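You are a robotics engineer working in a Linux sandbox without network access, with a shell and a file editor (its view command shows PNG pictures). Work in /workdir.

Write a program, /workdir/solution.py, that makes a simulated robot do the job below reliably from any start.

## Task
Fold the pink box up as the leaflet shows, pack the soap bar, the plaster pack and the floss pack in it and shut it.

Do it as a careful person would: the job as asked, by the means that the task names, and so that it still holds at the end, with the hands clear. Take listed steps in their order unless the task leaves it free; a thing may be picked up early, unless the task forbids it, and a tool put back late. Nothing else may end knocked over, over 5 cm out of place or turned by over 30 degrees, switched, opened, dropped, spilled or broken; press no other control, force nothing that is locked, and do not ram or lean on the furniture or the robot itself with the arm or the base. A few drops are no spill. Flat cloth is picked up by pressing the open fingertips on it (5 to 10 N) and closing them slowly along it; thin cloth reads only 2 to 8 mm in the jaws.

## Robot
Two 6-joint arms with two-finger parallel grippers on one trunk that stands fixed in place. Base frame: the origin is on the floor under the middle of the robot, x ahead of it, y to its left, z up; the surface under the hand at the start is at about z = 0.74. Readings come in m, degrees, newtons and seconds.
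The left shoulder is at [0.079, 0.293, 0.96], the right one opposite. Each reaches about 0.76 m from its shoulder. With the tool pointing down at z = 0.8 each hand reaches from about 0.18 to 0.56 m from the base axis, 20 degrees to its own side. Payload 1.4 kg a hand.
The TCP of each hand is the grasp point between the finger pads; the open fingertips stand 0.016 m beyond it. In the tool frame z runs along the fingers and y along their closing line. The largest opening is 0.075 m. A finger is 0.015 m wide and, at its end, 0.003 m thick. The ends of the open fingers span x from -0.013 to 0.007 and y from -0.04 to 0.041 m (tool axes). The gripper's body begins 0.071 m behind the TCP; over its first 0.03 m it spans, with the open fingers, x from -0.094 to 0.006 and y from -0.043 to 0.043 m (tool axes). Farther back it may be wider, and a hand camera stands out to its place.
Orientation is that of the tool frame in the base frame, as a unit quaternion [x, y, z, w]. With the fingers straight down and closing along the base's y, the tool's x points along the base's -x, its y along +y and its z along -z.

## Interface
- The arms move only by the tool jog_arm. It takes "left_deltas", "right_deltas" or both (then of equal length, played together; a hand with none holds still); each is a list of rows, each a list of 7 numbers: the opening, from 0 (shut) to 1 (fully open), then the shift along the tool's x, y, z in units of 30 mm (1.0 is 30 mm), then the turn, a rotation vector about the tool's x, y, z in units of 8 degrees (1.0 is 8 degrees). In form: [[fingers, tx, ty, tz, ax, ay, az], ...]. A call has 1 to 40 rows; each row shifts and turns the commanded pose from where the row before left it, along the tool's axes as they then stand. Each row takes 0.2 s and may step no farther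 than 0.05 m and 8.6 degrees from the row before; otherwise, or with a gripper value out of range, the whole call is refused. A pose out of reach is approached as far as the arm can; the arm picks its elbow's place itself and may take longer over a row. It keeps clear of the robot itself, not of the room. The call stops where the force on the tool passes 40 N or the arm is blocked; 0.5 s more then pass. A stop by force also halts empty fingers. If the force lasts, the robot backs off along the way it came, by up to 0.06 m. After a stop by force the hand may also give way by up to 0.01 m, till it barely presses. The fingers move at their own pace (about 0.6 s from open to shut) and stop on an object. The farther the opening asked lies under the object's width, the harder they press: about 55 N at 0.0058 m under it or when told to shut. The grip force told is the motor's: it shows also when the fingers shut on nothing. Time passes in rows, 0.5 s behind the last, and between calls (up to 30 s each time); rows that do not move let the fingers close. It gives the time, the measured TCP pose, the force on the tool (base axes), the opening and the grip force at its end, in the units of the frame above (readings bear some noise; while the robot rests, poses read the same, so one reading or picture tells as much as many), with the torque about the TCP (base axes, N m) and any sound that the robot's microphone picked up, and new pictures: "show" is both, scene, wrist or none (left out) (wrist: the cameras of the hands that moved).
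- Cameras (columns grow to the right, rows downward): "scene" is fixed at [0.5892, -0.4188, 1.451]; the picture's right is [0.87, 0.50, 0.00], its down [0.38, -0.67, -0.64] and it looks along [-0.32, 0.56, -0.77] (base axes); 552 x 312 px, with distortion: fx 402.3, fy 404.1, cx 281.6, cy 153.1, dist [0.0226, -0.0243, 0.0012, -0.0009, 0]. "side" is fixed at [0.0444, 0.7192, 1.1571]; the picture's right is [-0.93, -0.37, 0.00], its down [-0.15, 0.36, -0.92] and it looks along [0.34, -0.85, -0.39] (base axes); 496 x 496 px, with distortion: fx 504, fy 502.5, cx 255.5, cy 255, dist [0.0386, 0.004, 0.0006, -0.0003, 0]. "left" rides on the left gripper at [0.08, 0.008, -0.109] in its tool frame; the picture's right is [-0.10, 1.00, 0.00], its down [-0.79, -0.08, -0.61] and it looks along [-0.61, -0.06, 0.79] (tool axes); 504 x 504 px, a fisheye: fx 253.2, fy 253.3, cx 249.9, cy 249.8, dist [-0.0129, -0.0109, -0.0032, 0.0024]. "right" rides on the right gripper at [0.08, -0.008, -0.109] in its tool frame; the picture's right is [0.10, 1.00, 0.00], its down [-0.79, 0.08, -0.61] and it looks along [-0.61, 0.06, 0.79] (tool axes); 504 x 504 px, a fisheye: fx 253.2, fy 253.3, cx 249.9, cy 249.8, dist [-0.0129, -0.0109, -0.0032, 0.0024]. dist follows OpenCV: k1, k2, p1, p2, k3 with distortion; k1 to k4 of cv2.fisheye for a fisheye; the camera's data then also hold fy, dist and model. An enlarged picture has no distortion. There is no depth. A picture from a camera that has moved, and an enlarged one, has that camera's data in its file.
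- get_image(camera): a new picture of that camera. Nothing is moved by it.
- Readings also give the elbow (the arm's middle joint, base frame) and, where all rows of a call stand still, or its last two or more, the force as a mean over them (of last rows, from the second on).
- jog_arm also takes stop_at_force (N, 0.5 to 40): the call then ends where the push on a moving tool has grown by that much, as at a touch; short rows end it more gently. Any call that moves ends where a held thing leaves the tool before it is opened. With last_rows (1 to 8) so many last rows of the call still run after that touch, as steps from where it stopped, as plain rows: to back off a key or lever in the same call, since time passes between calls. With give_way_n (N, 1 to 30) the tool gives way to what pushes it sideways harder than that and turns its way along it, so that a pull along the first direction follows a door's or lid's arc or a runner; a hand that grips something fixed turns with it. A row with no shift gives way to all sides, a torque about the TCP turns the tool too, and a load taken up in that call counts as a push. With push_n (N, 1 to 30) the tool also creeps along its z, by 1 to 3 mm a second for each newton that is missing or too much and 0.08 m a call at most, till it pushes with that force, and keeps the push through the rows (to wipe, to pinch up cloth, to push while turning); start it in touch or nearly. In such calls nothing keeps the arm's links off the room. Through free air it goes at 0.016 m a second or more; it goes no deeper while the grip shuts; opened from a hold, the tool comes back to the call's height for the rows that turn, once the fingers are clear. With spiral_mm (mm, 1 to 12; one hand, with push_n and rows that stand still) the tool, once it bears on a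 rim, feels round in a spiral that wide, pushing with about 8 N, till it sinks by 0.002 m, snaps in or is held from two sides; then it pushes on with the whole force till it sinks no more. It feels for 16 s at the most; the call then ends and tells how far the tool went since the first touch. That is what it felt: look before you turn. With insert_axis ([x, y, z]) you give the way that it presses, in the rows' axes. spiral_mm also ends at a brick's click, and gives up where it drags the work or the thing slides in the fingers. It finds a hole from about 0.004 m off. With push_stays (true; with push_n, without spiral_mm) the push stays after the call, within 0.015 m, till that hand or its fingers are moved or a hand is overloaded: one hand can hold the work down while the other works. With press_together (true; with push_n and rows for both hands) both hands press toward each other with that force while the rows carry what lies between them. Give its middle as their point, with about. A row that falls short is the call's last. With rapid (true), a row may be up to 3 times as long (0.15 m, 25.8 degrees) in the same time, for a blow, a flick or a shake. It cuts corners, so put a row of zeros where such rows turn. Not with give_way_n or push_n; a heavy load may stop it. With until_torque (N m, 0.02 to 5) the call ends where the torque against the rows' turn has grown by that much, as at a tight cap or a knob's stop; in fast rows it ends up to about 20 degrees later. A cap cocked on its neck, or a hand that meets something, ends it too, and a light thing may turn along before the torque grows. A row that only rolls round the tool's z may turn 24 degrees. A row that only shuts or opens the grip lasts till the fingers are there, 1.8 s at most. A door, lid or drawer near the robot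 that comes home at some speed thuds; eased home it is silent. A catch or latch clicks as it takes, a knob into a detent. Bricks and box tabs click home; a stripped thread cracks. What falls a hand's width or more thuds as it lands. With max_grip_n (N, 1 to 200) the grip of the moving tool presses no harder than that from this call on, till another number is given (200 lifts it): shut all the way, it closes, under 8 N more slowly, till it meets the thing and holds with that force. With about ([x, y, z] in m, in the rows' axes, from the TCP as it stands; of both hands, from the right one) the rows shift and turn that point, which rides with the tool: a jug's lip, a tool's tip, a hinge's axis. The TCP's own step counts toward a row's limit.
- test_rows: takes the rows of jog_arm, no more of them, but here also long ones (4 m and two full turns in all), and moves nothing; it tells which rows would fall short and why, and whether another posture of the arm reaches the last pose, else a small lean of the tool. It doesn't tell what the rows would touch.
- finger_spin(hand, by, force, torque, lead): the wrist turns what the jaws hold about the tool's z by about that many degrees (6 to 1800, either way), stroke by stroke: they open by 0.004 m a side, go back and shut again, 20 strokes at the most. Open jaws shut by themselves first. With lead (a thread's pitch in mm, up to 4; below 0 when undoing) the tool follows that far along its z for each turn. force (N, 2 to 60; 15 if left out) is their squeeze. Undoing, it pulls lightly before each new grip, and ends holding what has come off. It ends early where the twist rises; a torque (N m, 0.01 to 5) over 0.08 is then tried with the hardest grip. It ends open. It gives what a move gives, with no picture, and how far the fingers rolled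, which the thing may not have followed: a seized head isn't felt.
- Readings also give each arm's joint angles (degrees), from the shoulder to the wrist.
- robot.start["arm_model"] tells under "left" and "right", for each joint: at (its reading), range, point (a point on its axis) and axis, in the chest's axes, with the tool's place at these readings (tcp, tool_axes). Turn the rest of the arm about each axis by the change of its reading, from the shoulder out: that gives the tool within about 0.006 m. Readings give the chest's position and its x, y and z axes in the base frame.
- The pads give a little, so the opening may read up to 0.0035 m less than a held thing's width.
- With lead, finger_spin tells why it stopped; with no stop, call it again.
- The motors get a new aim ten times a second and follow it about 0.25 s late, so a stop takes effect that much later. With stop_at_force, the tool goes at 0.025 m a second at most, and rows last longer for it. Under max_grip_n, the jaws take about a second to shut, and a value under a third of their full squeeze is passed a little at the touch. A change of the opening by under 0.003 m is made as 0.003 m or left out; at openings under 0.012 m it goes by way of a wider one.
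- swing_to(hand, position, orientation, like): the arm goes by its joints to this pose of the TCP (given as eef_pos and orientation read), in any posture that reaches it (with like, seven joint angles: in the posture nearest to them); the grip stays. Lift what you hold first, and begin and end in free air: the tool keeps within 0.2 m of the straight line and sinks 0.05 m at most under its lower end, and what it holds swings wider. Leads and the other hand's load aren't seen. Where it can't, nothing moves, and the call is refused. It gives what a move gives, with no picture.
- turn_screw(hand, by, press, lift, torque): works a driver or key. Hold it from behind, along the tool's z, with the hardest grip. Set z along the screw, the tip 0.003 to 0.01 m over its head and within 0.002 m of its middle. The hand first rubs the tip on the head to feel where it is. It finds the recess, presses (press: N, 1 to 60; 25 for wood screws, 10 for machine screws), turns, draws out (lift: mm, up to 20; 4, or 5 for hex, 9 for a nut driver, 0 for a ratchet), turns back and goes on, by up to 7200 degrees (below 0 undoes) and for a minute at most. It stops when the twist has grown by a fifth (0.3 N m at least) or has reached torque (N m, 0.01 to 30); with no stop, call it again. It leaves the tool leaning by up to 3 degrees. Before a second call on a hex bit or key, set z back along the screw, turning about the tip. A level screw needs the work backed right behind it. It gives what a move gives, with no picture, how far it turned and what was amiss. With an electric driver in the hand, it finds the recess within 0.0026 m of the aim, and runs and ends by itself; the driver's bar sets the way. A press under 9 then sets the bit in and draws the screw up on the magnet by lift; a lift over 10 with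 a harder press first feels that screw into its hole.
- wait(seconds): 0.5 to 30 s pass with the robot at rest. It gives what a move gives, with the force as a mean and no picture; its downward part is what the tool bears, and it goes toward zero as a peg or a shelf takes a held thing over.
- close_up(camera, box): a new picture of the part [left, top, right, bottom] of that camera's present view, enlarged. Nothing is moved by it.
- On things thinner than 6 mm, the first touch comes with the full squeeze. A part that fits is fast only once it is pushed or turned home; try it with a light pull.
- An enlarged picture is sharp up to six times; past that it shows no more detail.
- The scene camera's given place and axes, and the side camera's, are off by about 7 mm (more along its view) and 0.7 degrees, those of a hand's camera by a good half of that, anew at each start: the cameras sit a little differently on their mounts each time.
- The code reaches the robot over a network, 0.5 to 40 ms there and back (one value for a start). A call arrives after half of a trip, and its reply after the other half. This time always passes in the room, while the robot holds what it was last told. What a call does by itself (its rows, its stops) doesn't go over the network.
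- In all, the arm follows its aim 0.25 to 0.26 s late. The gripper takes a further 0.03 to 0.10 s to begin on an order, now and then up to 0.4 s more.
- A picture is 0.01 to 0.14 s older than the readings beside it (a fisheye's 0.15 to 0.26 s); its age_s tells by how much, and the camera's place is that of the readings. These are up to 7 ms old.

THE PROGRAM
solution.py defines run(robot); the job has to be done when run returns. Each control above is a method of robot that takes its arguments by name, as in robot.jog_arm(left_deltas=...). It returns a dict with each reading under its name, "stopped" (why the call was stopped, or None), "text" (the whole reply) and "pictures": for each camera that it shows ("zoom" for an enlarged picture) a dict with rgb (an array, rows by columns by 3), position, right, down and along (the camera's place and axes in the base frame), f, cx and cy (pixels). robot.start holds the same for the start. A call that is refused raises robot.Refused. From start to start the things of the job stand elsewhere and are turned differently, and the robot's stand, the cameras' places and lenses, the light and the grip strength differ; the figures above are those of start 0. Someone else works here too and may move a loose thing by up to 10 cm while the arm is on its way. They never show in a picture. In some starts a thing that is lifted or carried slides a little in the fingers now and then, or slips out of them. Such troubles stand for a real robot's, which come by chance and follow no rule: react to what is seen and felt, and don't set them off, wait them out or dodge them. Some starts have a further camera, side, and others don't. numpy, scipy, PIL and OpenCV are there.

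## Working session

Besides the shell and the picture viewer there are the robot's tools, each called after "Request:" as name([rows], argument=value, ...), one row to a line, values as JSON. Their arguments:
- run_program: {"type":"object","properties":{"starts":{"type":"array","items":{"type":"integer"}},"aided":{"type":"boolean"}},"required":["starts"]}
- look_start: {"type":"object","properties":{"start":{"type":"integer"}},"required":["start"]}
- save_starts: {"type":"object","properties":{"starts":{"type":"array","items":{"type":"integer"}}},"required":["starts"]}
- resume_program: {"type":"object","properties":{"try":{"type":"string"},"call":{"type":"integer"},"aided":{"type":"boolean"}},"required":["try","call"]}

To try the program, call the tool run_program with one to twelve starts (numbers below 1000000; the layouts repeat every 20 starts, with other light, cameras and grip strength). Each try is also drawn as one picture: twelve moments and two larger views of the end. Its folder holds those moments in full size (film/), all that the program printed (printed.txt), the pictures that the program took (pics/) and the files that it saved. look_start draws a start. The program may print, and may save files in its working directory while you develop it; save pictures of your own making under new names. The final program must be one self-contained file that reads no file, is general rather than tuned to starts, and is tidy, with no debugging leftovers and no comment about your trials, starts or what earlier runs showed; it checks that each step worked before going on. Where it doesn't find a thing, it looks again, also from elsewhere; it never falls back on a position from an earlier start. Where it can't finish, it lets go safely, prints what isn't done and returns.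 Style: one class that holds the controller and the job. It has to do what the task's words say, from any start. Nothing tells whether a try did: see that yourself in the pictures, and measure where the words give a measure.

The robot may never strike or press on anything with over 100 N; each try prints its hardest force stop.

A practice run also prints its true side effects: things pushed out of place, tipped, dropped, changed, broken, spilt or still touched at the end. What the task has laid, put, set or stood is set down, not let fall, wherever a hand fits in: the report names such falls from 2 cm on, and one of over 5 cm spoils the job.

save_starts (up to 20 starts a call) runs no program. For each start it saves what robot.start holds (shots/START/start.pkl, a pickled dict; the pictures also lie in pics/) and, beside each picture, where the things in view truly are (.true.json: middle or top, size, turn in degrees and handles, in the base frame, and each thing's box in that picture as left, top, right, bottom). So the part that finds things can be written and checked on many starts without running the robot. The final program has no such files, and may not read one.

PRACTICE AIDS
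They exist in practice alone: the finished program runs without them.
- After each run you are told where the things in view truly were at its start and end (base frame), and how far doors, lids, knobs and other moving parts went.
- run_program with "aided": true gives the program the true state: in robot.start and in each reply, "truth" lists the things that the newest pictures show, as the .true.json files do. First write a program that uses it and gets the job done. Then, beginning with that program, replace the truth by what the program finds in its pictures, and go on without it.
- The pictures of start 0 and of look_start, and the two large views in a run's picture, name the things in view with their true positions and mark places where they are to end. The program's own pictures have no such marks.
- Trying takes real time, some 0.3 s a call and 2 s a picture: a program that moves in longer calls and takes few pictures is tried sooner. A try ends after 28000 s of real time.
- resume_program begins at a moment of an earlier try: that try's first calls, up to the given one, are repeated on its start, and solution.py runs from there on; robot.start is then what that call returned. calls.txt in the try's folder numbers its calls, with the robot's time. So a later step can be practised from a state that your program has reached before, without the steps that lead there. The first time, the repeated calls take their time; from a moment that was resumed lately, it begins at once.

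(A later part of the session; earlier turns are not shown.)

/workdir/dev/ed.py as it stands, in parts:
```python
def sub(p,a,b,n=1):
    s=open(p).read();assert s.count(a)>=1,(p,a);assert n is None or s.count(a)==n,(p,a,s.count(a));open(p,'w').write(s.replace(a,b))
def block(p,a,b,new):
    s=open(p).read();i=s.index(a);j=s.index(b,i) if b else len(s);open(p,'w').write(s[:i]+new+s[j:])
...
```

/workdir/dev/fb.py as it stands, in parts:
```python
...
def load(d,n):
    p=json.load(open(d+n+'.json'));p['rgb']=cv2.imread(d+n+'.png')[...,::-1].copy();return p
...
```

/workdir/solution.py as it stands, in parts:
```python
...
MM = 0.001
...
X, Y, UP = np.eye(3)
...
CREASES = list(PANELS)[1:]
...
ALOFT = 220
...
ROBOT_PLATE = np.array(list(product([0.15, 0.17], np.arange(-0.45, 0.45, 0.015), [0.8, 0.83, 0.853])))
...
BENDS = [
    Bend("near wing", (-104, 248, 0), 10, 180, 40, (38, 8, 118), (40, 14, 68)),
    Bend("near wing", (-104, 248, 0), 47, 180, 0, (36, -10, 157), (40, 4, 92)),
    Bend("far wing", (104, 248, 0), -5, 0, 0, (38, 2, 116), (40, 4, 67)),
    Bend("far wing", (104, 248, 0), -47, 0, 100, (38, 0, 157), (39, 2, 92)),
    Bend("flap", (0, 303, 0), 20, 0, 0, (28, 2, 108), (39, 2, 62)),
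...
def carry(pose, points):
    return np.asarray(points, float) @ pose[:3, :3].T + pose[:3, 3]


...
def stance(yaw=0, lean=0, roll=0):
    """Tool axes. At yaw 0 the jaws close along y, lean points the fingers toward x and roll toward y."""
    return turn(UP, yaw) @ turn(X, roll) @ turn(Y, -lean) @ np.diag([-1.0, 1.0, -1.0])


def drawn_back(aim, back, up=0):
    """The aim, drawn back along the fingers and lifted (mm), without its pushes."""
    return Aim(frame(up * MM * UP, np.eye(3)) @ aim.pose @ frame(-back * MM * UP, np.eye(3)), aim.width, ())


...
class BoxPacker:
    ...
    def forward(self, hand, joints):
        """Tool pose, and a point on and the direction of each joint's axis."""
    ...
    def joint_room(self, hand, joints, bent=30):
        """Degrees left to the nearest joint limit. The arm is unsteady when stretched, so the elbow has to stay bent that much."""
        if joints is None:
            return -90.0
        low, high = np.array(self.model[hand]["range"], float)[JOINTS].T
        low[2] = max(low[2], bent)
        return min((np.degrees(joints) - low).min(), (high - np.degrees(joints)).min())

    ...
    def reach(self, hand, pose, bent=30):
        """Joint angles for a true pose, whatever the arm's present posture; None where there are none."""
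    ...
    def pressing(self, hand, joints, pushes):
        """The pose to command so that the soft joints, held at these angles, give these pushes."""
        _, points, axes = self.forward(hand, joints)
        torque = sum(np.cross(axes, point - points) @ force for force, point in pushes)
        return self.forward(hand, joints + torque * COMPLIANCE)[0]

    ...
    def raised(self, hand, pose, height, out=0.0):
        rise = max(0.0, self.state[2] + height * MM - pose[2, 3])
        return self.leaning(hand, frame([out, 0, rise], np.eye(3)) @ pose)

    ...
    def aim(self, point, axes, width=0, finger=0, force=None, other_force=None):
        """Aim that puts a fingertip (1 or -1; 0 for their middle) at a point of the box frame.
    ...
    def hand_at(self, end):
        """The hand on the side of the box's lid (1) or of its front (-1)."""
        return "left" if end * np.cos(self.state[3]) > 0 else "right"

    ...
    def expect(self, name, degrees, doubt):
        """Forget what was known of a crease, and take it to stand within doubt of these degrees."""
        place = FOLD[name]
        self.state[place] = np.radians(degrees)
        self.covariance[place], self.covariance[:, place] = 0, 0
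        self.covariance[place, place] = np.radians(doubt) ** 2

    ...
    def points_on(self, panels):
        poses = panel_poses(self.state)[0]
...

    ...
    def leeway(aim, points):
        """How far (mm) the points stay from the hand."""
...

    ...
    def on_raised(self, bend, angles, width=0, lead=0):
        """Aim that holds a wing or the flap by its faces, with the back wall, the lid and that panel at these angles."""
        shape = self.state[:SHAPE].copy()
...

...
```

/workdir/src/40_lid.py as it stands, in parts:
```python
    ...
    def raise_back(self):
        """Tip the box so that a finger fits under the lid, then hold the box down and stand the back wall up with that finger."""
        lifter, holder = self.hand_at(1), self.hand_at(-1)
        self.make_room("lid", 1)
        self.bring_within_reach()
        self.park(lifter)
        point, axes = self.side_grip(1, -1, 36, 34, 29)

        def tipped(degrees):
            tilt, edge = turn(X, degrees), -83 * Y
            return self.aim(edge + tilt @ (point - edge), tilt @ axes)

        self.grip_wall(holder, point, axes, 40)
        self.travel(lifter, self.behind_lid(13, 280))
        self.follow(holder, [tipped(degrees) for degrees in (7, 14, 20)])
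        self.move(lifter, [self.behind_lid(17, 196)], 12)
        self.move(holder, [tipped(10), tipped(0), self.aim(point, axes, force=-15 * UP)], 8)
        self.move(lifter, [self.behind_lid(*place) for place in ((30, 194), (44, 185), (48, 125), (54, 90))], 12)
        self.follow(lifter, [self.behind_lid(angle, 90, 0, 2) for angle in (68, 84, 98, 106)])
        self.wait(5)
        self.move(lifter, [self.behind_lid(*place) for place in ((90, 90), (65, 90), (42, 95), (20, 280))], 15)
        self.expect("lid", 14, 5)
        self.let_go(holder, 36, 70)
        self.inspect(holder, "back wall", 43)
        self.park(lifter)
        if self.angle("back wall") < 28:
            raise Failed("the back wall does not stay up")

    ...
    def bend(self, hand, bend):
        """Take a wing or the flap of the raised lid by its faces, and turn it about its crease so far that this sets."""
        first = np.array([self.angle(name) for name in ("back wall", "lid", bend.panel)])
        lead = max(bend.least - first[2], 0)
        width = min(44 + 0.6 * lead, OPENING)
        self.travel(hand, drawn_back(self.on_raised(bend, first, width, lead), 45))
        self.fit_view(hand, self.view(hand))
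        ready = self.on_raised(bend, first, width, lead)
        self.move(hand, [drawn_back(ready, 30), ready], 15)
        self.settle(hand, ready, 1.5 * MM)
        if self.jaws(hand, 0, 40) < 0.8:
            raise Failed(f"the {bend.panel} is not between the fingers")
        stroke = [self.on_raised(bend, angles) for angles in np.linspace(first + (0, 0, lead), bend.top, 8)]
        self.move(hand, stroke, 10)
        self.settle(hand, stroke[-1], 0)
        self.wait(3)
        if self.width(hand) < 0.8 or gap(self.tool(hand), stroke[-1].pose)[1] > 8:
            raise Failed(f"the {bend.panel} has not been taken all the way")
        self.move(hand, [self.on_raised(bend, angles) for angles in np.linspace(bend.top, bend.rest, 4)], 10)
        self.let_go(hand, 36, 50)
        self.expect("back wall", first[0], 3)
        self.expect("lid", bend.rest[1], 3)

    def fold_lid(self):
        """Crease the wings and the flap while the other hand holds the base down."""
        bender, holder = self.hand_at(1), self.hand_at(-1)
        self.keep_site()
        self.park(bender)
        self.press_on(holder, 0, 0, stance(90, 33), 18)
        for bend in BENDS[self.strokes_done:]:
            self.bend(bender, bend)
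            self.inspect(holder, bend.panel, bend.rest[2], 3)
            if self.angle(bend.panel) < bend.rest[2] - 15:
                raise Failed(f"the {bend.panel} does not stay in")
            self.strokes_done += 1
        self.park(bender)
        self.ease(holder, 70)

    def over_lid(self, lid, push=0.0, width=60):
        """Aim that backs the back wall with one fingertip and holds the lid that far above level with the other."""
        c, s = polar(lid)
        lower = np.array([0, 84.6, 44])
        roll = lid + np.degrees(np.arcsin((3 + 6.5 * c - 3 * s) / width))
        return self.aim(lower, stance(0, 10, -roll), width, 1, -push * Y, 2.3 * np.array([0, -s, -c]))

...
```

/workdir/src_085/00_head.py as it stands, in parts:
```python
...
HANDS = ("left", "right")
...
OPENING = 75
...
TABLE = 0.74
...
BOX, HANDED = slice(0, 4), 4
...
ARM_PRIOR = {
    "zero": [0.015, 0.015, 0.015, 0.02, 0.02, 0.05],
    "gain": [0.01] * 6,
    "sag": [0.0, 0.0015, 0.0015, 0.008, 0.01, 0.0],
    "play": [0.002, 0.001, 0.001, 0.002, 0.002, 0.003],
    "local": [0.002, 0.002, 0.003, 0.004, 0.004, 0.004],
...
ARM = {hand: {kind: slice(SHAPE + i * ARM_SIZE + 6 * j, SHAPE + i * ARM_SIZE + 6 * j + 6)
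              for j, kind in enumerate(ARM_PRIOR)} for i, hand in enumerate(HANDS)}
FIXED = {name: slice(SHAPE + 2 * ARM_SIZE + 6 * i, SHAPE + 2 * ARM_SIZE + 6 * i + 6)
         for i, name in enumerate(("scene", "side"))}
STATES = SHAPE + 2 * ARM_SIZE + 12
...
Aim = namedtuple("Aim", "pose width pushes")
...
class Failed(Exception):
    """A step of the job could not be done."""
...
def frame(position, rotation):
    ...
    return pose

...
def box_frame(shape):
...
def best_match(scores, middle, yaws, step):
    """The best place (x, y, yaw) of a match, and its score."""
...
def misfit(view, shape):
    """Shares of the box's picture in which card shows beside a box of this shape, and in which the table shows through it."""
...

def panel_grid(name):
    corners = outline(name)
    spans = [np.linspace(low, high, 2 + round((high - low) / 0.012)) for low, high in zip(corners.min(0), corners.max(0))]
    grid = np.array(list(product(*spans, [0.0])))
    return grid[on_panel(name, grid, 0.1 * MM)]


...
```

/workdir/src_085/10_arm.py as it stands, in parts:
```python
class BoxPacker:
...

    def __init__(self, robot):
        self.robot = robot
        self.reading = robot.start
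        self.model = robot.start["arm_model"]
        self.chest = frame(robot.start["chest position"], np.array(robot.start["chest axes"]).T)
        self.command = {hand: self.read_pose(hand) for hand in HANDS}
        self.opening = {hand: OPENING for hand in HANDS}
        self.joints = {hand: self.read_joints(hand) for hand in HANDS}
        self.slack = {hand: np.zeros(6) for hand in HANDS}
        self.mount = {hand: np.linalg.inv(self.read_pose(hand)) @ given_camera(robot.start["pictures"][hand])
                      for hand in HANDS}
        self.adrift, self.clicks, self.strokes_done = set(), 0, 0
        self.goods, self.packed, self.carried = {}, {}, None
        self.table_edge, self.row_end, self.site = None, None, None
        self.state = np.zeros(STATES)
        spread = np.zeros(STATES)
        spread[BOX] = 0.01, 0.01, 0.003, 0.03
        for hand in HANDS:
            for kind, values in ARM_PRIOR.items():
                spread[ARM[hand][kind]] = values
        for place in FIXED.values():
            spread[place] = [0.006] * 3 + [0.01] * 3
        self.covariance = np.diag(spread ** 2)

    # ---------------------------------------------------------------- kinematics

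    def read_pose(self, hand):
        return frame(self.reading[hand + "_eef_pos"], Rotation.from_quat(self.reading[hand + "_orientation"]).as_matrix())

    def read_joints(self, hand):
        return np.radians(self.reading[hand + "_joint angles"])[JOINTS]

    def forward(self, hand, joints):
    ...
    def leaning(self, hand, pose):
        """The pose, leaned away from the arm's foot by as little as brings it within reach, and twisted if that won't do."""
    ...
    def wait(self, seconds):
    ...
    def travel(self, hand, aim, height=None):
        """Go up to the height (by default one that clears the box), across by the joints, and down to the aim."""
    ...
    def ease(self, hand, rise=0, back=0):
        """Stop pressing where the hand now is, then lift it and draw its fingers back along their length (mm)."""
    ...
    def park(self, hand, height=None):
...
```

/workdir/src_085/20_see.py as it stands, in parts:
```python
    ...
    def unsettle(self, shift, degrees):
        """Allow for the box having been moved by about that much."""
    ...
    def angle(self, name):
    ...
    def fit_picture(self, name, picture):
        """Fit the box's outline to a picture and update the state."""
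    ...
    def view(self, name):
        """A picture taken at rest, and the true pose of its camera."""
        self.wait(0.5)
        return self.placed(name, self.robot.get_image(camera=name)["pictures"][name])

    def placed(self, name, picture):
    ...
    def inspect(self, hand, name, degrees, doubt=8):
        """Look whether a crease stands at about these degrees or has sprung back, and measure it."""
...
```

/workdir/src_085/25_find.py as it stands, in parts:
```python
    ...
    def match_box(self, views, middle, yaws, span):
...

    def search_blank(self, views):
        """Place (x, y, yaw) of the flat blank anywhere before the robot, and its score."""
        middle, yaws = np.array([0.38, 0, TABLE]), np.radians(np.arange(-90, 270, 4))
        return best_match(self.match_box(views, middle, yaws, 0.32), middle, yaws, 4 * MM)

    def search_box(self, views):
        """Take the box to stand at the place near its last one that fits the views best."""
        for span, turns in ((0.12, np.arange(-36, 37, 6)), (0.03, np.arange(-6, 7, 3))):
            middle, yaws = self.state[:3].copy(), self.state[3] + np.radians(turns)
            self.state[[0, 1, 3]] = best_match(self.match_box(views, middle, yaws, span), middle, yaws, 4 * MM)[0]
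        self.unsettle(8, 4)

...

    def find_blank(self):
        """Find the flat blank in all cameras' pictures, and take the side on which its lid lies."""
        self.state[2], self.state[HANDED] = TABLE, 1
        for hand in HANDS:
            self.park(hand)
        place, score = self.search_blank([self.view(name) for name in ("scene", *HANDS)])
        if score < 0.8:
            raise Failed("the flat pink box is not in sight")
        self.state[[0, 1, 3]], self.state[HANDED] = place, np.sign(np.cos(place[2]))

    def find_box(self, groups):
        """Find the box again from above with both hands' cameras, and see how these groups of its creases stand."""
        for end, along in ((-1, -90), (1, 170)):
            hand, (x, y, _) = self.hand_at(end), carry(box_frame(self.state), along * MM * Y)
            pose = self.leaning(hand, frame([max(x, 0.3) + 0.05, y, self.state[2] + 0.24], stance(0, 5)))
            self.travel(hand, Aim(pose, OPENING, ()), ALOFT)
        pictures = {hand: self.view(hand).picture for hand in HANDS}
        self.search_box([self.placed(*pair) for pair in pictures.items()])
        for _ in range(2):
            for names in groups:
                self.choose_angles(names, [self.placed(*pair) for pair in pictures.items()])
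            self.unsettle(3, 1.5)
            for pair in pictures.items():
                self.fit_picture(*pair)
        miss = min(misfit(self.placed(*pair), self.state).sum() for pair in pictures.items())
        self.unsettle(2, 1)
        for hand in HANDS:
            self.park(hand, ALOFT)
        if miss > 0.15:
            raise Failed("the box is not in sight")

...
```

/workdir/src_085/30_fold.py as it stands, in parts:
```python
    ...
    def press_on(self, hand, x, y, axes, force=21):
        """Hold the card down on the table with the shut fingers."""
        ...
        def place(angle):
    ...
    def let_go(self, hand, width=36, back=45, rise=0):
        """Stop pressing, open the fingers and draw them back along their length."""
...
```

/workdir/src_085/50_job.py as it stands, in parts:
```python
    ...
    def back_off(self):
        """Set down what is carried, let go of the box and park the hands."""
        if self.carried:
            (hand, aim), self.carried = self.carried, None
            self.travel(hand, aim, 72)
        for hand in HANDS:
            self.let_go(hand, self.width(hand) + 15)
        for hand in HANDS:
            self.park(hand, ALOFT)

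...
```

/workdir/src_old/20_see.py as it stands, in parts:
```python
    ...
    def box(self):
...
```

View /workdir/pics/m.png

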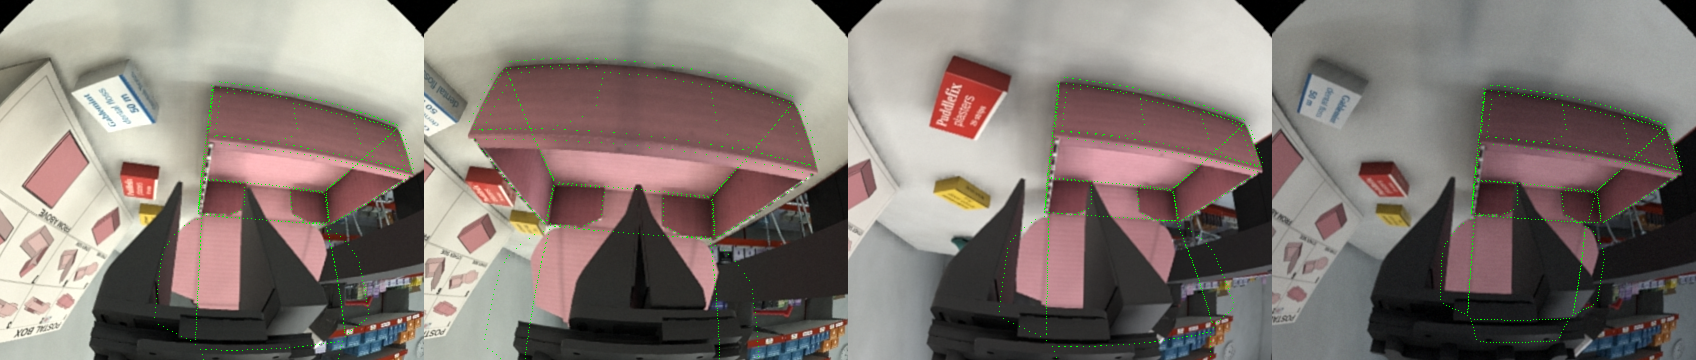

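```bash
cd /workdir; cat > dev/two2.py <<'EOF'
import pickle,sys,glob,numpy as np
sys.path.insert(0,'/workdir')
from solution import *
np.set_printoptions(precision=0,suppress=True,linewidth=200)
def chain(s,h,q):
    T,P,A=s.forward(h,q);return np.vstack([np.linspace(a,b,12) for a,b in zip(P[2:5],P[3:6])])
def hand_points(half):
    blocks = [(-18, 7, half + 5, -1, 16), (-33, 7, half + 8, -18, -1), (-48, 7, half + 14, -30, -18), (-62, 7, half + 19, -42, -30),
                  (-94, 7, max(half + 24, 43), -86, -42), (-75, -13, 31, -190, -86), (-90, 5, 55, -250, -190), (-15, 110, 27, -141, -97)]
    return np.vstack([list(product(np.linspace(x0,x1,5),np.linspace(-y,y,5),np.linspace(z0,z1,5))) for x0,x1,y,z0,z1 in blocks])
for run in ['085_start%d'%i for i in (120,121,126,128,133,135)]:
    ck=pickle.load(open(f'runs/{run}/ck_back.pkl','rb'));s=object.__new__(BoxPacker);s.__dict__.update(ck)
    s.expect('back wall',42,1);s.expect('lid',12,1)
    b,h=s.hand_at(1),s.hand_at(-1);aims=[];first=np.array([42,12,0.]);ang={}
    for B in BENDS:
        first[2]=ang.get(B.panel,0);lead=max(B.least-first[2],0)
        pre=drawn_back(s.on_raised(B,first,44,lead),45)
        aims.append([pre,pre._replace(pose=s.raised(b,pre.pose,ALOFT))]+[s.on_raised(B,a) for a in np.linspace(first+(0,0,lead),B.top,4)])
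        first[1]=B.rest[1];ang[B.panel]=B.rest[2]
    print(run,s.state[[0,1,3]]*[1000,1000,57.3],'room',[round(min(s.joint_room(b,s.reach(b,a.pose,20),20) for a in A)) for A in aims])
    for yaw,y in ((90,0),(75,0),(60,0),(60,-8),(45,0)):
        H=s.aim((0,y,3),stance(yaw,33),force=-18*UP);q=s.reach(h,H.pose)
        if q is None:print('  ',yaw,None);continue
        C=chain(s,h,q);box=s.points_on([n for n in CREASES if n not in('back wall',)])
        d=[round(1000*min(np.linalg.norm(chain(s,b,s.reach(b,a.pose,20))[:,None]-C,axis=-1).min() for a in A)) for A in aims]
        e=[round(min(s.leeway(H,carry(a.pose,hand_points(a.width/2)*MM)) for a in A)) for A in aims]
        print('  ',yaw,y,'room %.0f'%s.joint_room(h,q),'plate %.0f'%s.leeway(H._replace(pose=s.pressing(h,q,H.pushes),width=75),ROBOT_PLATE),'box %.0f'%s.leeway(H,box),'arms',d,'hands',e)
EOF
python3 dev/two2.py
```

```text
085_start120 [335. -57.   3.] room [24, 9, 13, 13, 17]
   90 0 room 51 plate 64 box 28 arms [300, 179, 318, 197, 134] hands [115, 48, 128, 74, 46]
   75 0 room 45 plate 43 box 20 arms [296, 171, 318, 195, 126] hands [90, 51, 138, 78, 37]
   60 0 room 41 plate 17 box 10 arms [285, 162, 315, 191, 117] hands [83, 48, 134, 68, 21]
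   60 -8 room 40 plate 16 box 10 arms [293, 168, 323, 198, 125] hands [87, 54, 140, 73, 27]
   45 0 room 39 plate -5 box 7 arms [271, 152, 307, 184, 105] hands [77, 41, 120, 53, 7]
085_start121 [338.  86. 175.] room [28, 12, 19, 14, 10]
   90 0 room 49 plate 64 box 28 arms [282, 154, 313, 189, 121] hands [115, 48, 128, 74, 46]
   75 0 room 42 plate 51 box 20 arms [281, 148, 314, 188, 115] hands [90, 51, 138, 78, 37]
   60 0 room 38 plate 21 box 10 arms [271, 141, 309, 186, 106] hands [83, 48, 134, 68, 21]
   60 -8 room 37 plate 20 box 10 arms [279, 147, 318, 193, 115] hands [87, 54, 140, 73, 27]
   45 0 room 35 plate -1 box 7 arms [257, 131, 302, 181, 97] hands [77, 41, 120, 53, 7]
085_start126 [337. -56.   1.] room [24, 4, 7, 15, 21]
   90 0 room 49 plate 67 box 28 arms [286, 164, 314, 188, 119] hands [115, 48, 128, 74, 46]
   75 0 room 44 plate 40 box 20 arms [277, 158, 315, 188, 115] hands [90, 51, 138, 78, 37]
   60 0 room 40 plate 8 box 10 arms [266, 151, 311, 187, 110] hands [83, 48, 134, 68, 21]
   60 -8 room 39 plate 10 box 10 arms [274, 157, 319, 195, 118] hands [87, 54, 140, 73, 27]
   45 0 room 39 plate -13 box 7 arms [253, 141, 304, 184, 104] hands [77, 41, 120, 53, 7]
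085_start128 [359. -54.   6.] room [26, 11, 16, 15, 18]
   90 0 room 58 plate 93 box 28 arms [297, 166, 324, 199, 134] hands [115, 48, 128, 74, 46]
   75 0 room 52 plate 69 box 20 arms [294, 161, 324, 197, 127] hands [90, 51, 138, 78, 37]
   60 0 room 47 plate 35 box 10 arms [284, 153, 321, 193, 118] hands [83, 48, 134, 68, 21]
   60 -8 room 46 plate 35 box 10 arms [292, 159, 329, 200, 126] hands [87, 54, 140, 73, 27]
   45 0 room 45 plate 9 box 7 arms [271, 143, 312, 187, 107] hands [77, 41, 120, 53, 7]
085_start133 [411. -55.  13.] room [32, 5, 14, 6, 3]
   90 0 room 43 plate 106 box 28 arms [281, 140, 332, 204, 137] hands [115, 48, 128, 74, 46]
   75 0 room 58 plate 126 box 20 arms [279, 137, 332, 207, 134] hands [90, 51, 138, 78, 37]
   60 0 room 60 plate 88 box 10 arms [276, 132, 327, 204, 127] hands [83, 48, 134, 68, 21]
   60 -8 room 60 plate 90 box 10 arms [282, 137, 336, 212, 135] hands [87, 54, 140, 73, 27]
   45 0 room 56 plate 51 box 7 arms [269, 124, 320, 199, 118] hands [77, 41, 120, 53, 7]
085_start135 [411. -50.  12.] room [31, 7, 15, 9, 8]
   90 0 room 48 plate 120 box 29 arms [285, 145, 329, 201, 137] hands [115, 48, 128, 74, 46]
   75 0 room 59 plate 118 box 19 arms [283, 141, 329, 204, 133] hands [90, 51, 138, 78, 37]
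   60 0 room 61 plate 81 box 11 arms [279, 136, 325, 200, 124] hands [83, 48, 134, 68, 21]
   60 -8 room 61 plate 80 box 9 arms [286, 141, 334, 208, 133] hands [87, 54, 140, 73, 27]
   45 0 room 57 plate 47 box 8 arms [272, 128, 317, 195, 114] hands [77, 41, 120, 53, 7]
```

```bash
cd /workdir; W=200 ./lg.sh 085_start133 | grep -v 'held thing\|roll_front' | sed -n '/CKPT back/,/CKPT lid/p' | sed -e 's/ F\[[^]]*\]//; s/fb9. nb9. //' | cut -c1-140 | head -32; python3 dev/jl.py 085_start126 172 190 | cut -c1-150; sed -n '/def pinch_lift/,/def fold_sides/p' src/30_fold.py
```

```text
996.1 #585 CKPT back: box(403 -44 14.0 t0) BW42 LID12 FL1
 look #588 right press_on: m[3] err[6.6 -10.2 0. ] -1.0 fb-3 nb-3 BW+3 hand[1.5 -0.6 0.5]
1028.9 #605 bent near wing: box(403 -43 14.0 t0) BW42 LID12 nw68 FL1
 look #607 right fold_lid: m[4] err[6.6 -10.8 0. ] -0.9 fb-3 nb-3 BW+3 LID+2 hand[0. 0.1 0.2]
1032.2 #608 fold_lid: L[-101.9 158. 206.1] w44.3 g0 box(403 -43 14.0 t0) BW41 LID12 nw68 FL1 left hand out of reach, approached as far as th
1032.2 #608 MISHAP Failed ['fold_lid', 'bend', 'bend', 'travel']: box(403 -43 14.0 t0) BW41 LID12 nw68 FL1 left hand out of reach, approache
Mishap: the left hand has not got to where it was sent.
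 find_box #626 err[5.5 -6.4 0. ] -0.7 fb-3 nb-3
 look #629 right press_on: m[3] err[4.1 -8.9 0. ] -0.7 fb-3 nb-3 hand[0.2 0. 0.3]
1097.9 #646 bent near wing: box(404 -42 14.0 t0) BW41 LID12 nw91 FL-1
 look #648 right fold_lid: m[1] err[2.7 -7.6 0. ] 1.3 fb-3 nb-2 LID-8 FL+2 hand[0.2 0.3 0.3]
1126.2 #663 bent far wing: box(401 -41 16.0 t0) BW41 LID12 fw66 nw91 FL-1
 look #665 right fold_lid: m[5] err[1. -10.2 0. ] -1.1 fb-3 nb-2 BW+3 LID-6 fw-3 FL+2 hand[0. -0. 0.1]
1137.6 #673 MISHAP Failed ['fold_lid', 'bend', 'bend']: box(401 -41 16.0 t0) BW42 LID12 fw66 nw91 FL-1
Mishap: the far wing is not between the fingers.
 find_box #689 err[4.9 -6.7 0. ] -1.3 fb-3 nb-2 FW+2
 look #692 right press_on: m[2] err[5. -8.8 0. ] -1.5 fb-3 nb-2 FW+2 hand[-0. 0.3 0.1]
1201.4 #709 bent far wing: box(400 -39 15.0 t0) BW42 fw92 nw91 FL-2
 look #711 right fold_lid: m[3] err[6. -8.9 0. ] -0.8 fb-3 nb-2 FW+2 fw+3 FL-2 hand[0.2 0.1 0.2]
1229.4 #728 bent flap: box(400 -39 15.0 t0) BW40 fw92 nw91 FL63
 look #730 right fold_lid: m[3] err[5.4 -7.7 0. ] -0.8 fb-3 nb-2 FW+2 hand[0.1 0. 0.1]
1237.0 #732 CKPT lid: box(400 -39 15.0 t0) BW40 fw92 nw91 FL63
172 start_fold r [ 267.5 -108.7  811.9] w74.9 F[ 0. -0.  0.] g0  
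175 pinch_lift r [257.9 -99.3 776.2] w60.8 F[-1. -0.  1.] g0  
178 pinch_lift r [255.8 -99.7 769. ] w60.8 F[ 0. -0.  1.] g0  
179 pinch_lift r [ 255.9 -101.1  767.5] w60.8 F[1. 1. 0.] g0  
180 pinch_lift r [256.1 -99.6 759.3] w60.5 F[-5. -0. 28.] g0  
181 jaws r [256.8 -99.5 759.3] w55.1 F[-5. -1. 27.] g20  
182 pinch_lift r [ 258.6 -102.6  765.1] w62.6 F[ 1. -1. -0.] g0  stopped in row 5 (right hand): the force on the tool passed its limit at 40 N (the re
183 let_go r [ 260.1 -100.6  764.1] w62.6 F[-0. -0.  1.] g0  
184 jaws r [ 259.8 -100.9  764.5] w74.5 F[-0.  1.  3.] g0  
185 let_go r [ 260.8 -100.   801. ] w74.9 F[ 1.  0. -0.] g0  
186 regain r [262.8 -97.4 798.5] w74.9 F[ 0.  1. -0.] g0  
188 start_fold r [ 269.1 -109.   811.8] w74.9 F[ 0. -0.  0.] g0  
    def pinch_lift(self, hand, name, edge, yaw, width, least_lean):
        """Pinch a lying panel's edge against a fingertip pressed on the card, and roll the hand to lift it."""
        hinge, outward = crease_of(name)
        width, squeeze = (61, 24) if name.endswith("side") and self.angle(name) > 5.5 else (width, 17)
        outer, beyond, tight = round(outward @ turn(UP, yaw) @ Y), edge + 4 * outward, (edge - hinge) @ outward - 12
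        inside, lean = beyond - width * outward + 3 * UP, self.pinch_lean(hand, name, edge, yaw, width, least_lean)
        if lean is None:
            raise Failed(f"the {name} is out of reach")
        level = stance(yaw, lean, -outer * 2.8)
        self.travel(hand, self.aim(beyond + 14 * UP, level, width, outer))
        self.look(hand)
        poised = self.aim(beyond + 7 * UP, level, width, outer)
        self.move(hand, [poised])
        self.settle(hand, poised)
        for down in [slant * X - UP for slant in (0, 0.15, 0.3, 0.4)]:
            landed = self.aim(inside, level, width, -outer, 20 * down, -6 * UP)
            if self.clear_of_robot(hand, landed):
                break
        if self.move(hand, [self.aim(beyond, level, width, outer, -3 * UP), landed], 6):
            width = self.jaws(hand, tight, squeeze)
            inside = np.r_[self.fingertip(hand, -outer)[:2], 3]
            for roll, seconds in ((11, 2.5), (21, 2), (29, 1)):
                rolled = self.aim(inside, stance(yaw, lean, outer * roll), width, -outer, 24 * down, 4 * UP)
                if hand not in self.adrift and self.width(hand) > tight + 3 and self.move(hand, [rolled._replace(width=tight)], 10):
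                    self.wait(seconds)
        if hand in self.adrift:
            self.opening[hand] = min(self.width(hand), OPENING)
        self.let_go(hand, self.width(hand) + 14, 0, 40)

    def folded(self, name, point):
        """Where a point of the flat blank now is in the box frame."""
        return carry(np.linalg.inv(box_frame(self.state)) @ panel_poses(self.state)[0][name], np.multiply(point, MM)) / MM

    def start_fold(self, hand, names, edge, yaw, width, least_lean=0):
        """Pinch up the lying panels, of which the last bears the edge, until the edge stays off the table."""
        outer = round(crease_of(names[-1])[1] @ turn(UP, yaw) @ Y)
        for _ in range(6):
            if self.folded(names[-1], edge)[2] <= 13.5:
                self.pinch_lift(hand, names[-1], edge, yaw, width, least_lean)
                for name in names:
                    self.expect(name, self.angle(name) + 8 / len(names), 10 / len(names))
                self.unsettle(8, 3)
                above = self.aim(edge + 55 * UP, stance(yaw, 22), OPENING, outer)
                self.travel(hand, above._replace(pose=self.leaning(hand, above.pose)), 50)
                self.look(hand)
        if self.folded(names[-1], edge)[2] <= 13.5:
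            raise Failed(f"the {names[-1]} does not come off the table")

    def overfold(self, hand, name):
        """Push a started panel over past upright with the pad of the outer finger, so that its crease sets."""
        fold = FOLDS[name]
        edge = np.array(fold.edge)
        point, outward = crease_of(name)
        length = (edge - point) @ outward
        hinge = edge - length * outward
        outer = round(outward @ turn(UP, fold.yaw) @ Y)
        axes = stance(fold.yaw, self.pinch_lean(hand, name, *fold[1:5]) or fold.lean)

        def place(angle):
            c, s = polar(angle)
            if angle <= 90:
                return hinge + (1.5 + length * c) * outward + max(length * s - 9, 3) * UP
            return hinge + ((length - 9) * c + 1.5 * s) * outward + (1.5 + (length - 9) * s - 1.5 * c) * UP

        def pad(angle, clear=0.0, push=0.0):
            c, s = polar(angle)
            preload = np.clip((70 - angle) / 30, 0, 1)
            force = push * (c * UP - s * outward - preload * (c * outward + s * UP))
            return self.aim(place(angle) + clear * outward, axes, length + 14, outer, force)

        self.travel(hand, pad(self.angle(name), 9))
        self.look(hand)
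        self.move(hand, [pad(angle, 0, 4) for angle in np.linspace(self.angle(name), 70, 4)], 6)
        push = 4.0
        for angle in np.r_[np.arange(80, fold.top, 10), fold.top, fold.top]:
            self.move(hand, [pad(angle, 0, push)], 8)
            c, s = polar(angle)
            lag = (place(angle) - self.fingertip(hand, outer)) @ (c * UP - s * outward)
            push = np.clip(push + 0.12 * lag, 2, 12)
        self.wait(4)
        self.move(hand, [pad(angle) for angle in np.linspace(fold.top, fold.rest, 4)] + [pad(fold.rest, 16)], 8)
        self.expect(name, fold.rest, 6)

    def crease(self, name):
        """Fold a side, a wing or the flap up from the table, while the other hand holds the card down."""
        fold = FOLDS[name]
        pusher, holder = self.hand_at(fold.end), self.hand_at(-fold.end)
        for allowance in (20, 8):
            if self.angle(name) < fold.least:
                self.park(holder)
                self.start_fold(pusher, [name], np.array(fold.edge), fold.yaw, fold.width)
                self.press_on(holder, *fold.hold, stance(*fold.axes))
                self.overfold(pusher, name)
                self.ease(holder, 0, 50)
                self.inspect(pusher, name, fold.rest)
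                self.park(holder)
            if self.angle(name) < fold.least - allowance:
                raise Failed(f"the {name} does not stay up")

    def on_side(self, side, along, height):
        """The point of a side wall's plane at this height."""
        c, s = polar(self.angle(SIDE[side] + " side"))
        return np.array([side * (86.5 + (height - 1.5) * c / s), along, height])

    def grip_wall(self, hand, point, axes, force=25, width=36):
        """Take a standing wall between the fingers."""
        self.travel(hand, self.aim(point - 40 * axes[:, 2], axes, width))
        self.look(hand)
        self.move(hand, [self.aim(point, axes, width)], 15)
        self.settle(hand, self.aim(point, axes, width), 1.5 * MM)
        if np.linalg.norm(self.fingertip(hand) - point) > 12 or self.jaws(hand, 0, force) < 0.8:
            raise Failed("the wall is not between the fingers")

    def side_grip(self, side, end, along, lean, height):
        """The point and the tool axes with which the hand at that end grips a side."""
        return self.on_side(side, end * along, height), stance(-end * 90, lean, -end * side * (88 - self.angle(SIDE[side] + " side")))

    def hold_upright(self, hand, side, along, axes, force=15):
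        """Grip a side so that it stands square, and press the box onto the table by it."""
        point = np.array([side * 86.5, along, 23])
        self.grip_wall(hand, point, axes, 40, 52)
        self.move(hand, [self.aim(point, axes, force=-force * UP)], 8)

    def let_go(self, hand, width=36, back=45, rise=0):
        """Stop pressing, open the fingers and draw them back along their length."""
        self.ease(hand)
        self.jaws(hand, width)
        self.ease(hand, rise, back)

    def sliding(self, place, aim):
        """The aim, carried along with the box on its way to a place (x, y, yaw)."""
        start = box_frame(self.state)
        change = place - self.state[[0, 1, 3]]
        change[2] = wrapped(change[2])
        path = []
        for share in np.linspace(0, 1, 7):
            x, y, yaw = self.state[[0, 1, 3]] + share * change
            motion = box_frame([x, y, self.state[2], yaw, self.state[HANDED]]) @ np.linalg.inv(start)
            path.append(Aim(motion @ aim.pose, aim.width, [(force, carry(motion, point)) for force, point in aim.pushes]))
        return path

    def shift_box(self, side, place):
        """Slide the box to a place by a side that stands."""
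        def room(choice):
            hand, (point, axes) = self.hand_at(choice[1]), self.side_grip(side, choice[1], 10, choice[0], 29)
            path = self.sliding(place, self.aim(point - 45 * axes[:, 2], axes))[::3]
            return min(20, self.leeway(self.aim(point, axes, 36), lid), *(self.joint_room(hand, self.reach(hand, aim.pose)) for aim in path))

        lid = self.points_on(("lid", "far wing", "near wing", "flap"))
        lean, end = max(product((10, 20, 30), (-1, 1)), key=room)
        hand, (point, axes) = self.hand_at(end), self.side_grip(side, end, 10, lean, 29)
        self.park(self.hand_at(-end))
        self.grip_wall(hand, point, axes)
        self.move(hand, self.sliding(place, self.aim(point + 2 * UP, axes)), 12)
        self.state[[0, 1, 3]] = place
        self.move(hand, [self.aim(point, axes)])
        self.unsettle(4, 2)
        self.let_go(hand)
        self.look(hand)
        return hand

    def drag_blank(self, place):
        """Slide the flat blank to a place with two fingertips on its base."""
        hand, point = self.hands_for(self.state)[0], np.array([0, 0, 3])
        pull = 4 * box_frame(self.state)[:3, :3].T @ unit([*(place[:2] - self.state[:2]), 0])
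        for axes in [stance(0, lean) for lean in (24, 18, 12, 6, 0)]:
            path = self.sliding(place, self.aim(point, axes, 70, force=pull - 12 * UP))
            if all(self.clear_of_robot(hand, aim, 12) for aim in path):
                break
        self.travel(hand, self.aim(point + 15 * UP, axes, 70))
        self.move(hand, [self.aim(point, axes, 70, force=-12 * UP)], 6)
        start = self.tool(hand)
        self.move(hand, path, 10)
        self.state[:2] = carry(self.tool(hand), TIP * MM)[:2]
        self.state[3] += log_turn(self.tool(hand)[:3, :3] @ start[:3, :3].T)[2]
        self.unsettle(6, 5)
        self.ease(hand, 90)
        self.look(hand)
        return hand

    def fold_sides(self):
```

```bash
cd /workdir; sed -i 's/for yaw,y in .*/for yaw,x,y in ((90,0,0),(90,20,-10),(105,0,-10),(105,20,-10),(115,10,-10),(100,30,-12)):/; s/s.aim((0,y,3)/s.aim((x,y,3)/; s/print(.  .,yaw,y,.room/print("  ",yaw,x,y,\x27room/' dev/two2.py; sed -i 's/(120,121,126,128,133,135)/(121,126,133,135)/' dev/two2.py; python3 dev/two2.py; grep -n '"near wing"\|"flap"\|"lid"' src/00_head.py | head
```

```text
085_start121 [338.  86. 175.] room [28, 12, 19, 14, 10]
   90 0 0 room 49 plate 64 box 28 arms [282, 154, 313, 189, 121] hands [115, 48, 128, 74, 46]
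   90 20 -10 room 51 plate 83 box 23 arms [294, 165, 320, 193, 137] hands [123, 68, 136, 82, 55]
   105 0 -10 room 34 plate 55 box 13 arms [289, 163, 320, 189, 134] hands [138, 73, 110, 63, 55]
   105 20 -10 room 33 plate 68 box 13 arms [292, 169, 318, 183, 140] hands [143, 77, 111, 62, 60]
   115 10 -10 room 21 plate 57 box 9 arms [288, 167, 315, 175, 136] hands [141, 85, 102, 59, 59]
   100 30 -12 room 38 plate 80 box 7 arms [296, 172, 321, 186, 145] hands [141, 73, 123, 72, 61]
085_start126 [337. -56.   1.] room [24, 4, 7, 15, 21]
   90 0 0 room 49 plate 67 box 28 arms [286, 164, 314, 188, 119] hands [115, 48, 128, 74, 46]
   90 20 -10 room 53 plate 87 box 23 arms [302, 179, 320, 196, 135] hands [123, 68, 136, 82, 55]
   105 0 -10 room 46 plate 53 box 13 arms [297, 175, 319, 196, 132] hands [138, 73, 110, 63, 55]
   105 20 -10 room 44 plate 68 box 13 arms [301, 183, 317, 194, 138] hands [143, 77, 111, 62, 60]
   115 10 -10 room 33 plate 59 box 9 arms [296, 180, 314, 189, 135] hands [141, 85, 102, 59, 59]
   100 30 -12 room 49 plate 83 box 7 arms [306, 186, 320, 197, 143] hands [141, 73, 123, 72, 61]
085_start133 [411. -55.  13.] room [32, 5, 14, 6, 3]
   90 0 0 room 43 plate 106 box 28 arms [281, 140, 332, 204, 137] hands [115, 48, 128, 74, 46]
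   90 20 -10 room 41 plate 122 box 23 arms [292, 150, 339, 206, 149] hands [123, 68, 136, 82, 55]
   105 0 -10 room 23 plate 97 box 13 arms [289, 148, 339, 200, 147] hands [138, 73, 110, 63, 55]
   105 20 -10 room 23 plate 111 box 13 arms [292, 151, 336, 193, 149] hands [143, 77, 111, 62, 60]
   115 10 -10 room 11 plate 104 box 9 arms [289, 149, 332, 187, 146] hands [141, 85, 102, 59, 59]
   100 30 -12 room 28 plate 119 box 7 arms [295, 154, 339, 197, 152] hands [141, 73, 123, 72, 61]
085_start135 [411. -50.  12.] room [31, 7, 15, 9, 8]
   90 0 0 room 48 plate 120 box 29 arms [285, 145, 329, 201, 137] hands [115, 48, 128, 74, 46]
   90 20 -10 room 46 plate 137 box 23 arms [296, 155, 337, 202, 150] hands [123, 68, 136, 82, 55]
   105 0 -10 room 29 plate 102 box 12 arms [293, 153, 336, 196, 148] hands [138, 73, 110, 63, 55]
   105 20 -10 room 28 plate 116 box 12 arms [297, 156, 333, 190, 150] hands [143, 77, 111, 62, 60]
   115 10 -10 room 17 plate 107 box 8 arms [294, 154, 329, 184, 147] hands [141, 85, 102, 59, 59]
   100 30 -12 room 33 plate 130 box 7 arms [300, 159, 336, 194, 154] hands [141, 73, 123, 72, 61]
54:        "lid": ("back wall", (0, 130.7), (1, 0), symmetric([(82.2, 130.7), (82.2, 283.6)])),
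55:        "far wing": ("lid", (82.2, 0), (0, -1), wing),
56:        "near wing": ("lid", (-82.2, 0), (0, 1), mirrored(wing)),
57:        "flap": ("lid", (0, 283.6), (1, 0), symmetric([(76.7, 283.6), (65.2, 324)])),
84:    "lid": Stage(0.36, -0.05, [TRAY, FLAT_WING, [(0, -90), (115, 250)]], NEAR_WALL + [((0, 0), 0.34), ((0, 300), 0.32)], 2.6),
99:    Bend("near wing", (-104, 248, 0), 10, 180, 40, (38, 8, 118), (40, 14, 68)),
100:    Bend("near wing", (-104, 248, 0), 47, 180, 0, (36, -10, 157), (40, 4, 92)),
103:    Bend("flap", (0, 303, 0), 20, 0, 0, (28, 2, 108), (39, 2, 62)),
```

```bash
cd /workdir; cat > /tmp/e1.py <<'EOF'
exec(open('dev/ed.py').read())
# estimator reset
block(A if 'def __init__' in open(A).read() else H,"        self.adrift, self.clicks, self.strokes_done","    # ---------------------------------------------------------------- kinematics",'''        self.adrift, self.clicks, self.strokes = set(), 0, list(BENDS)
        self.goods, self.packed, self.carried = {}, {}, None
        self.table_edge, self.row_end, self.site = None, None, None
        self.state, self.covariance = first_belief()

''')
sub(H,'''def panel_grid(name):''','''def first_belief(place=(0, 0, 0)):
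    """The estimator's state and covariance before it has learnt anything, with the blank lying flat at a place (x, y, yaw)."""
    state, spread = np.zeros(STATES), np.zeros(STATES)
    state[BOX], state[HANDED] = (*place[:2], TABLE, place[2]), np.sign(np.cos(place[2]))
    spread[BOX] = 0.01, 0.01, 0.003, 0.03
    for hand in HANDS:
        for kind, values in ARM_PRIOR.items():
            spread[ARM[hand][kind]] = values
    for errors in FIXED.values():
        spread[errors] = [0.006] * 3 + [0.01] * 3
    return state, np.diag(spread ** 2)


def panel_grid(name):''')
block(F,"    def search_blank(self, views):","    def search_box",'''    def search_blank(self, views, degrees):
        """Place (x, y, yaw) of the flat blank anywhere before the robot, with its yaw between these degrees."""
        middle, yaws = np.array([0.38, 0, TABLE]), np.radians(np.arange(*degrees, 4))
        return best_match(self.match_box(views, middle, yaws, 0.32), middle, yaws, 4 * MM)[0]

''')
block(F,"    def find_blank(self):","        self.search_box([self.placed(*pair) for pair in pictures.items()])",'''    def overlook(self):
        """A picture from each hand's camera, taken high over its end of the box."""
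        for end, along in ((-1, -90), (1, 170)):
            hand, (x, y, _) = self.hand_at(end), carry(box_frame(self.state), along * MM * Y)
            pose = self.leaning(hand, frame([np.clip(x, 0.3, 0.5) + 0.05, y, self.state[2] + 0.24], stance(0, 5)))
            self.travel(hand, Aim(pose, OPENING, ()), ALOFT)
        return {hand: self.view(hand).picture for hand in HANDS}

    def try_blank(self, place, pictures):
        """Fit the blank to the hands' pictures from this place, with nothing else known. Returns the misfit that is left."""
        self.state, self.covariance = first_belief(place)
        self.unsettle(15, 3)
        for pair in 2 * list(pictures.items()):
            self.fit_picture(*pair)
        return np.mean([misfit(self.placed(*pair), self.state).sum() for pair in pictures.items()])

    def find_blank(self):
        """Find the flat blank, and see from above which way round it lies."""
        self.state, self.covariance = first_belief()
        for hand in HANDS:
            self.park(hand)
        views = [self.view(name) for name in ("scene", *HANDS)]
        for _ in range(2):
            self.state, self.covariance = first_belief(self.search_blank(views, (-90, 270)))
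            pictures = self.overlook()
            views += [self.placed(*pair) for pair in pictures.items()]
            places = [self.search_blank(views, degrees) for degrees in ((-90, 90), (90, 270))]
            miss = self.try_blank(min(places, key=lambda place: self.try_blank(place, pictures)), pictures)
            self.unsettle(3, 1)
            for hand in HANDS:
                self.park(hand, ALOFT)
            if miss < 0.04:
                return
        raise Failed("the flat pink box is not in sight")

    def find_box(self, groups):
        """Find the box from above with both hands' cameras, and see how these groups of its creases stand."""
        pictures = self.overlook()
''')
sub(J,'''        if self.carried:
            (hand, aim)''','''        self.wait(0.5)
        if self.carried:
            (hand, aim)''')
sub(L,'''        self.expect("lid", 14, 5)
        self.let_go(holder, 36, 70)
        self.inspect(holder, "back wall", 43)
        self.park(lifter)
''','''        self.expect("back wall", 42, 3)
        self.expect("lid", 12, 2)
        self.let_go(holder, 36, 70)
        self.find_box([["back wall"]])
''')
sub(L,'''        self.expect("back wall", first[0], 3)
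        self.expect("lid", bend.rest[1], 3)
''','''        for name, degrees in zip(("back wall", "lid", bend.panel), (first[0], *bend.rest[1:])):
            self.expect(name, degrees, 2)
''')
block(L,"        self.press_on(holder, 0, 0, stance(90, 33), 18)","    def over_lid",'''        self.press_on(holder, 25, -12, stance(90, 33), 18)
        while self.strokes:
            self.bend(bender, self.strokes[0])
            self.strokes.pop(0)
        self.park(bender)
        self.ease(holder, 70)
        self.find_box([["near wing"], ["far wing"], ["flap"]])
        self.strokes = [bend for bend in BENDS if self.angle(bend.panel) < bend.rest[2] - 18]
        if self.strokes:
            raise Failed(f"the {self.strokes[0].panel} does not stay in")

''')
EOF
python3 /tmp/e1.py; sed -n '/def __init__/,/kinematics/p' src/*.py | head -20; grep -n "calibrate" -A6 src/30_fold.py | head -12; cat dev/m.py; grep -n "strokes_done" -r dev/*.py src
```

```text
    def __init__(self, robot):
        self.robot = robot
        self.reading = robot.start
        self.model = robot.start["arm_model"]
        self.chest = frame(robot.start["chest position"], np.array(robot.start["chest axes"]).T)
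        self.command = {hand: self.read_pose(hand) for hand in HANDS}
        self.opening = {hand: OPENING for hand in HANDS}
        self.joints = {hand: self.read_joints(hand) for hand in HANDS}
        self.slack = {hand: np.zeros(6) for hand in HANDS}
        self.mount = {hand: np.linalg.inv(self.read_pose(hand)) @ given_camera(robot.start["pictures"][hand])
                      for hand in HANDS}
        self.adrift, self.clicks, self.strokes = set(), 0, list(BENDS)
        self.goods, self.packed, self.carried = {}, {}, None
        self.table_edge, self.row_end, self.site = None, None, None
        self.state, self.covariance = first_belief()

    # ---------------------------------------------------------------- kinematics
4:    def calibrate(self):
5-        """Show the blank to each hand's camera from the postures in which the hand will work."""
6-        views = [((20, 30, 105), 40, 15), ((0, 60, 55), 90, 25), ((-50, -20, 55), 90, 20), ((60, 0, 55), 80, 30), ((0, 40, 65), 0, 10)]
7-        for end in (1, -1):
8-            self.park(self.hand_at(end))
9-        for end in (1, -1):
10-            hand = self.hand_at(end)
def run(robot):
    s=fresh(robot);s.box_from_truth();T=robot.T
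    s.goods={g:np.r_[T[g]['centre'][:2],np.radians(T[g]['yaw'])] for g in GOODS};s.row_end=max(s.top_of(g)[:,0].max() for g in GOODS)
    s.table_edge=round((T['soap bar']['centre'][0]-.35)*20)/20
    def sight(h,n,*a):
        T[n]['centre'][:2]=s.goods[n][:2];T[n]['yaw']=np.degrees(s.goods[n][2]);return True
    s.sight=sight
    for nm in('shift_box','drag','drag_blank'):
        def w(*a,f=getattr(s,nm),nm=nm):
            print(' %s %s(%.0f %.0f %.0f)'%(nm[0].upper(),str(a[0])[:2],*(a[-1]*[1000,1000,57.3])),end='');return f(*a)
        setattr(s,nm,w)
    f0=s.folded;s.folded=lambda n,p:f0(n,p)+[0,0,20*(s.angle(n)>2)]
    wd=s.width;s.width=lambda h:48 if s.opening[h]==0 and s.packing else max(wd(h),1)
    s.packing=False
    def step(f,*a):
        try:f(*a)
        except Failed as e:
            import traceback;print('   FAILED',e,[x.name for x in traceback.extract_tb(e.__traceback__)][1:]);raise
    step(s.calibrate);step(s.fold_sides);step(s.fold_ears)
    s.wait=lambda t:setattr(s,'clicks',2)
    step(s.fold_front);step(s.raise_back);step(s.fold_lid);s.packing=True;step(s.pack);s.packing=False
    step(s.shut)
dev/harness.py:9:    strokes_done=0;misses=[];tries=4;verbose=1;cheat=False;finger=0;clicks=0;adrift=set()
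```

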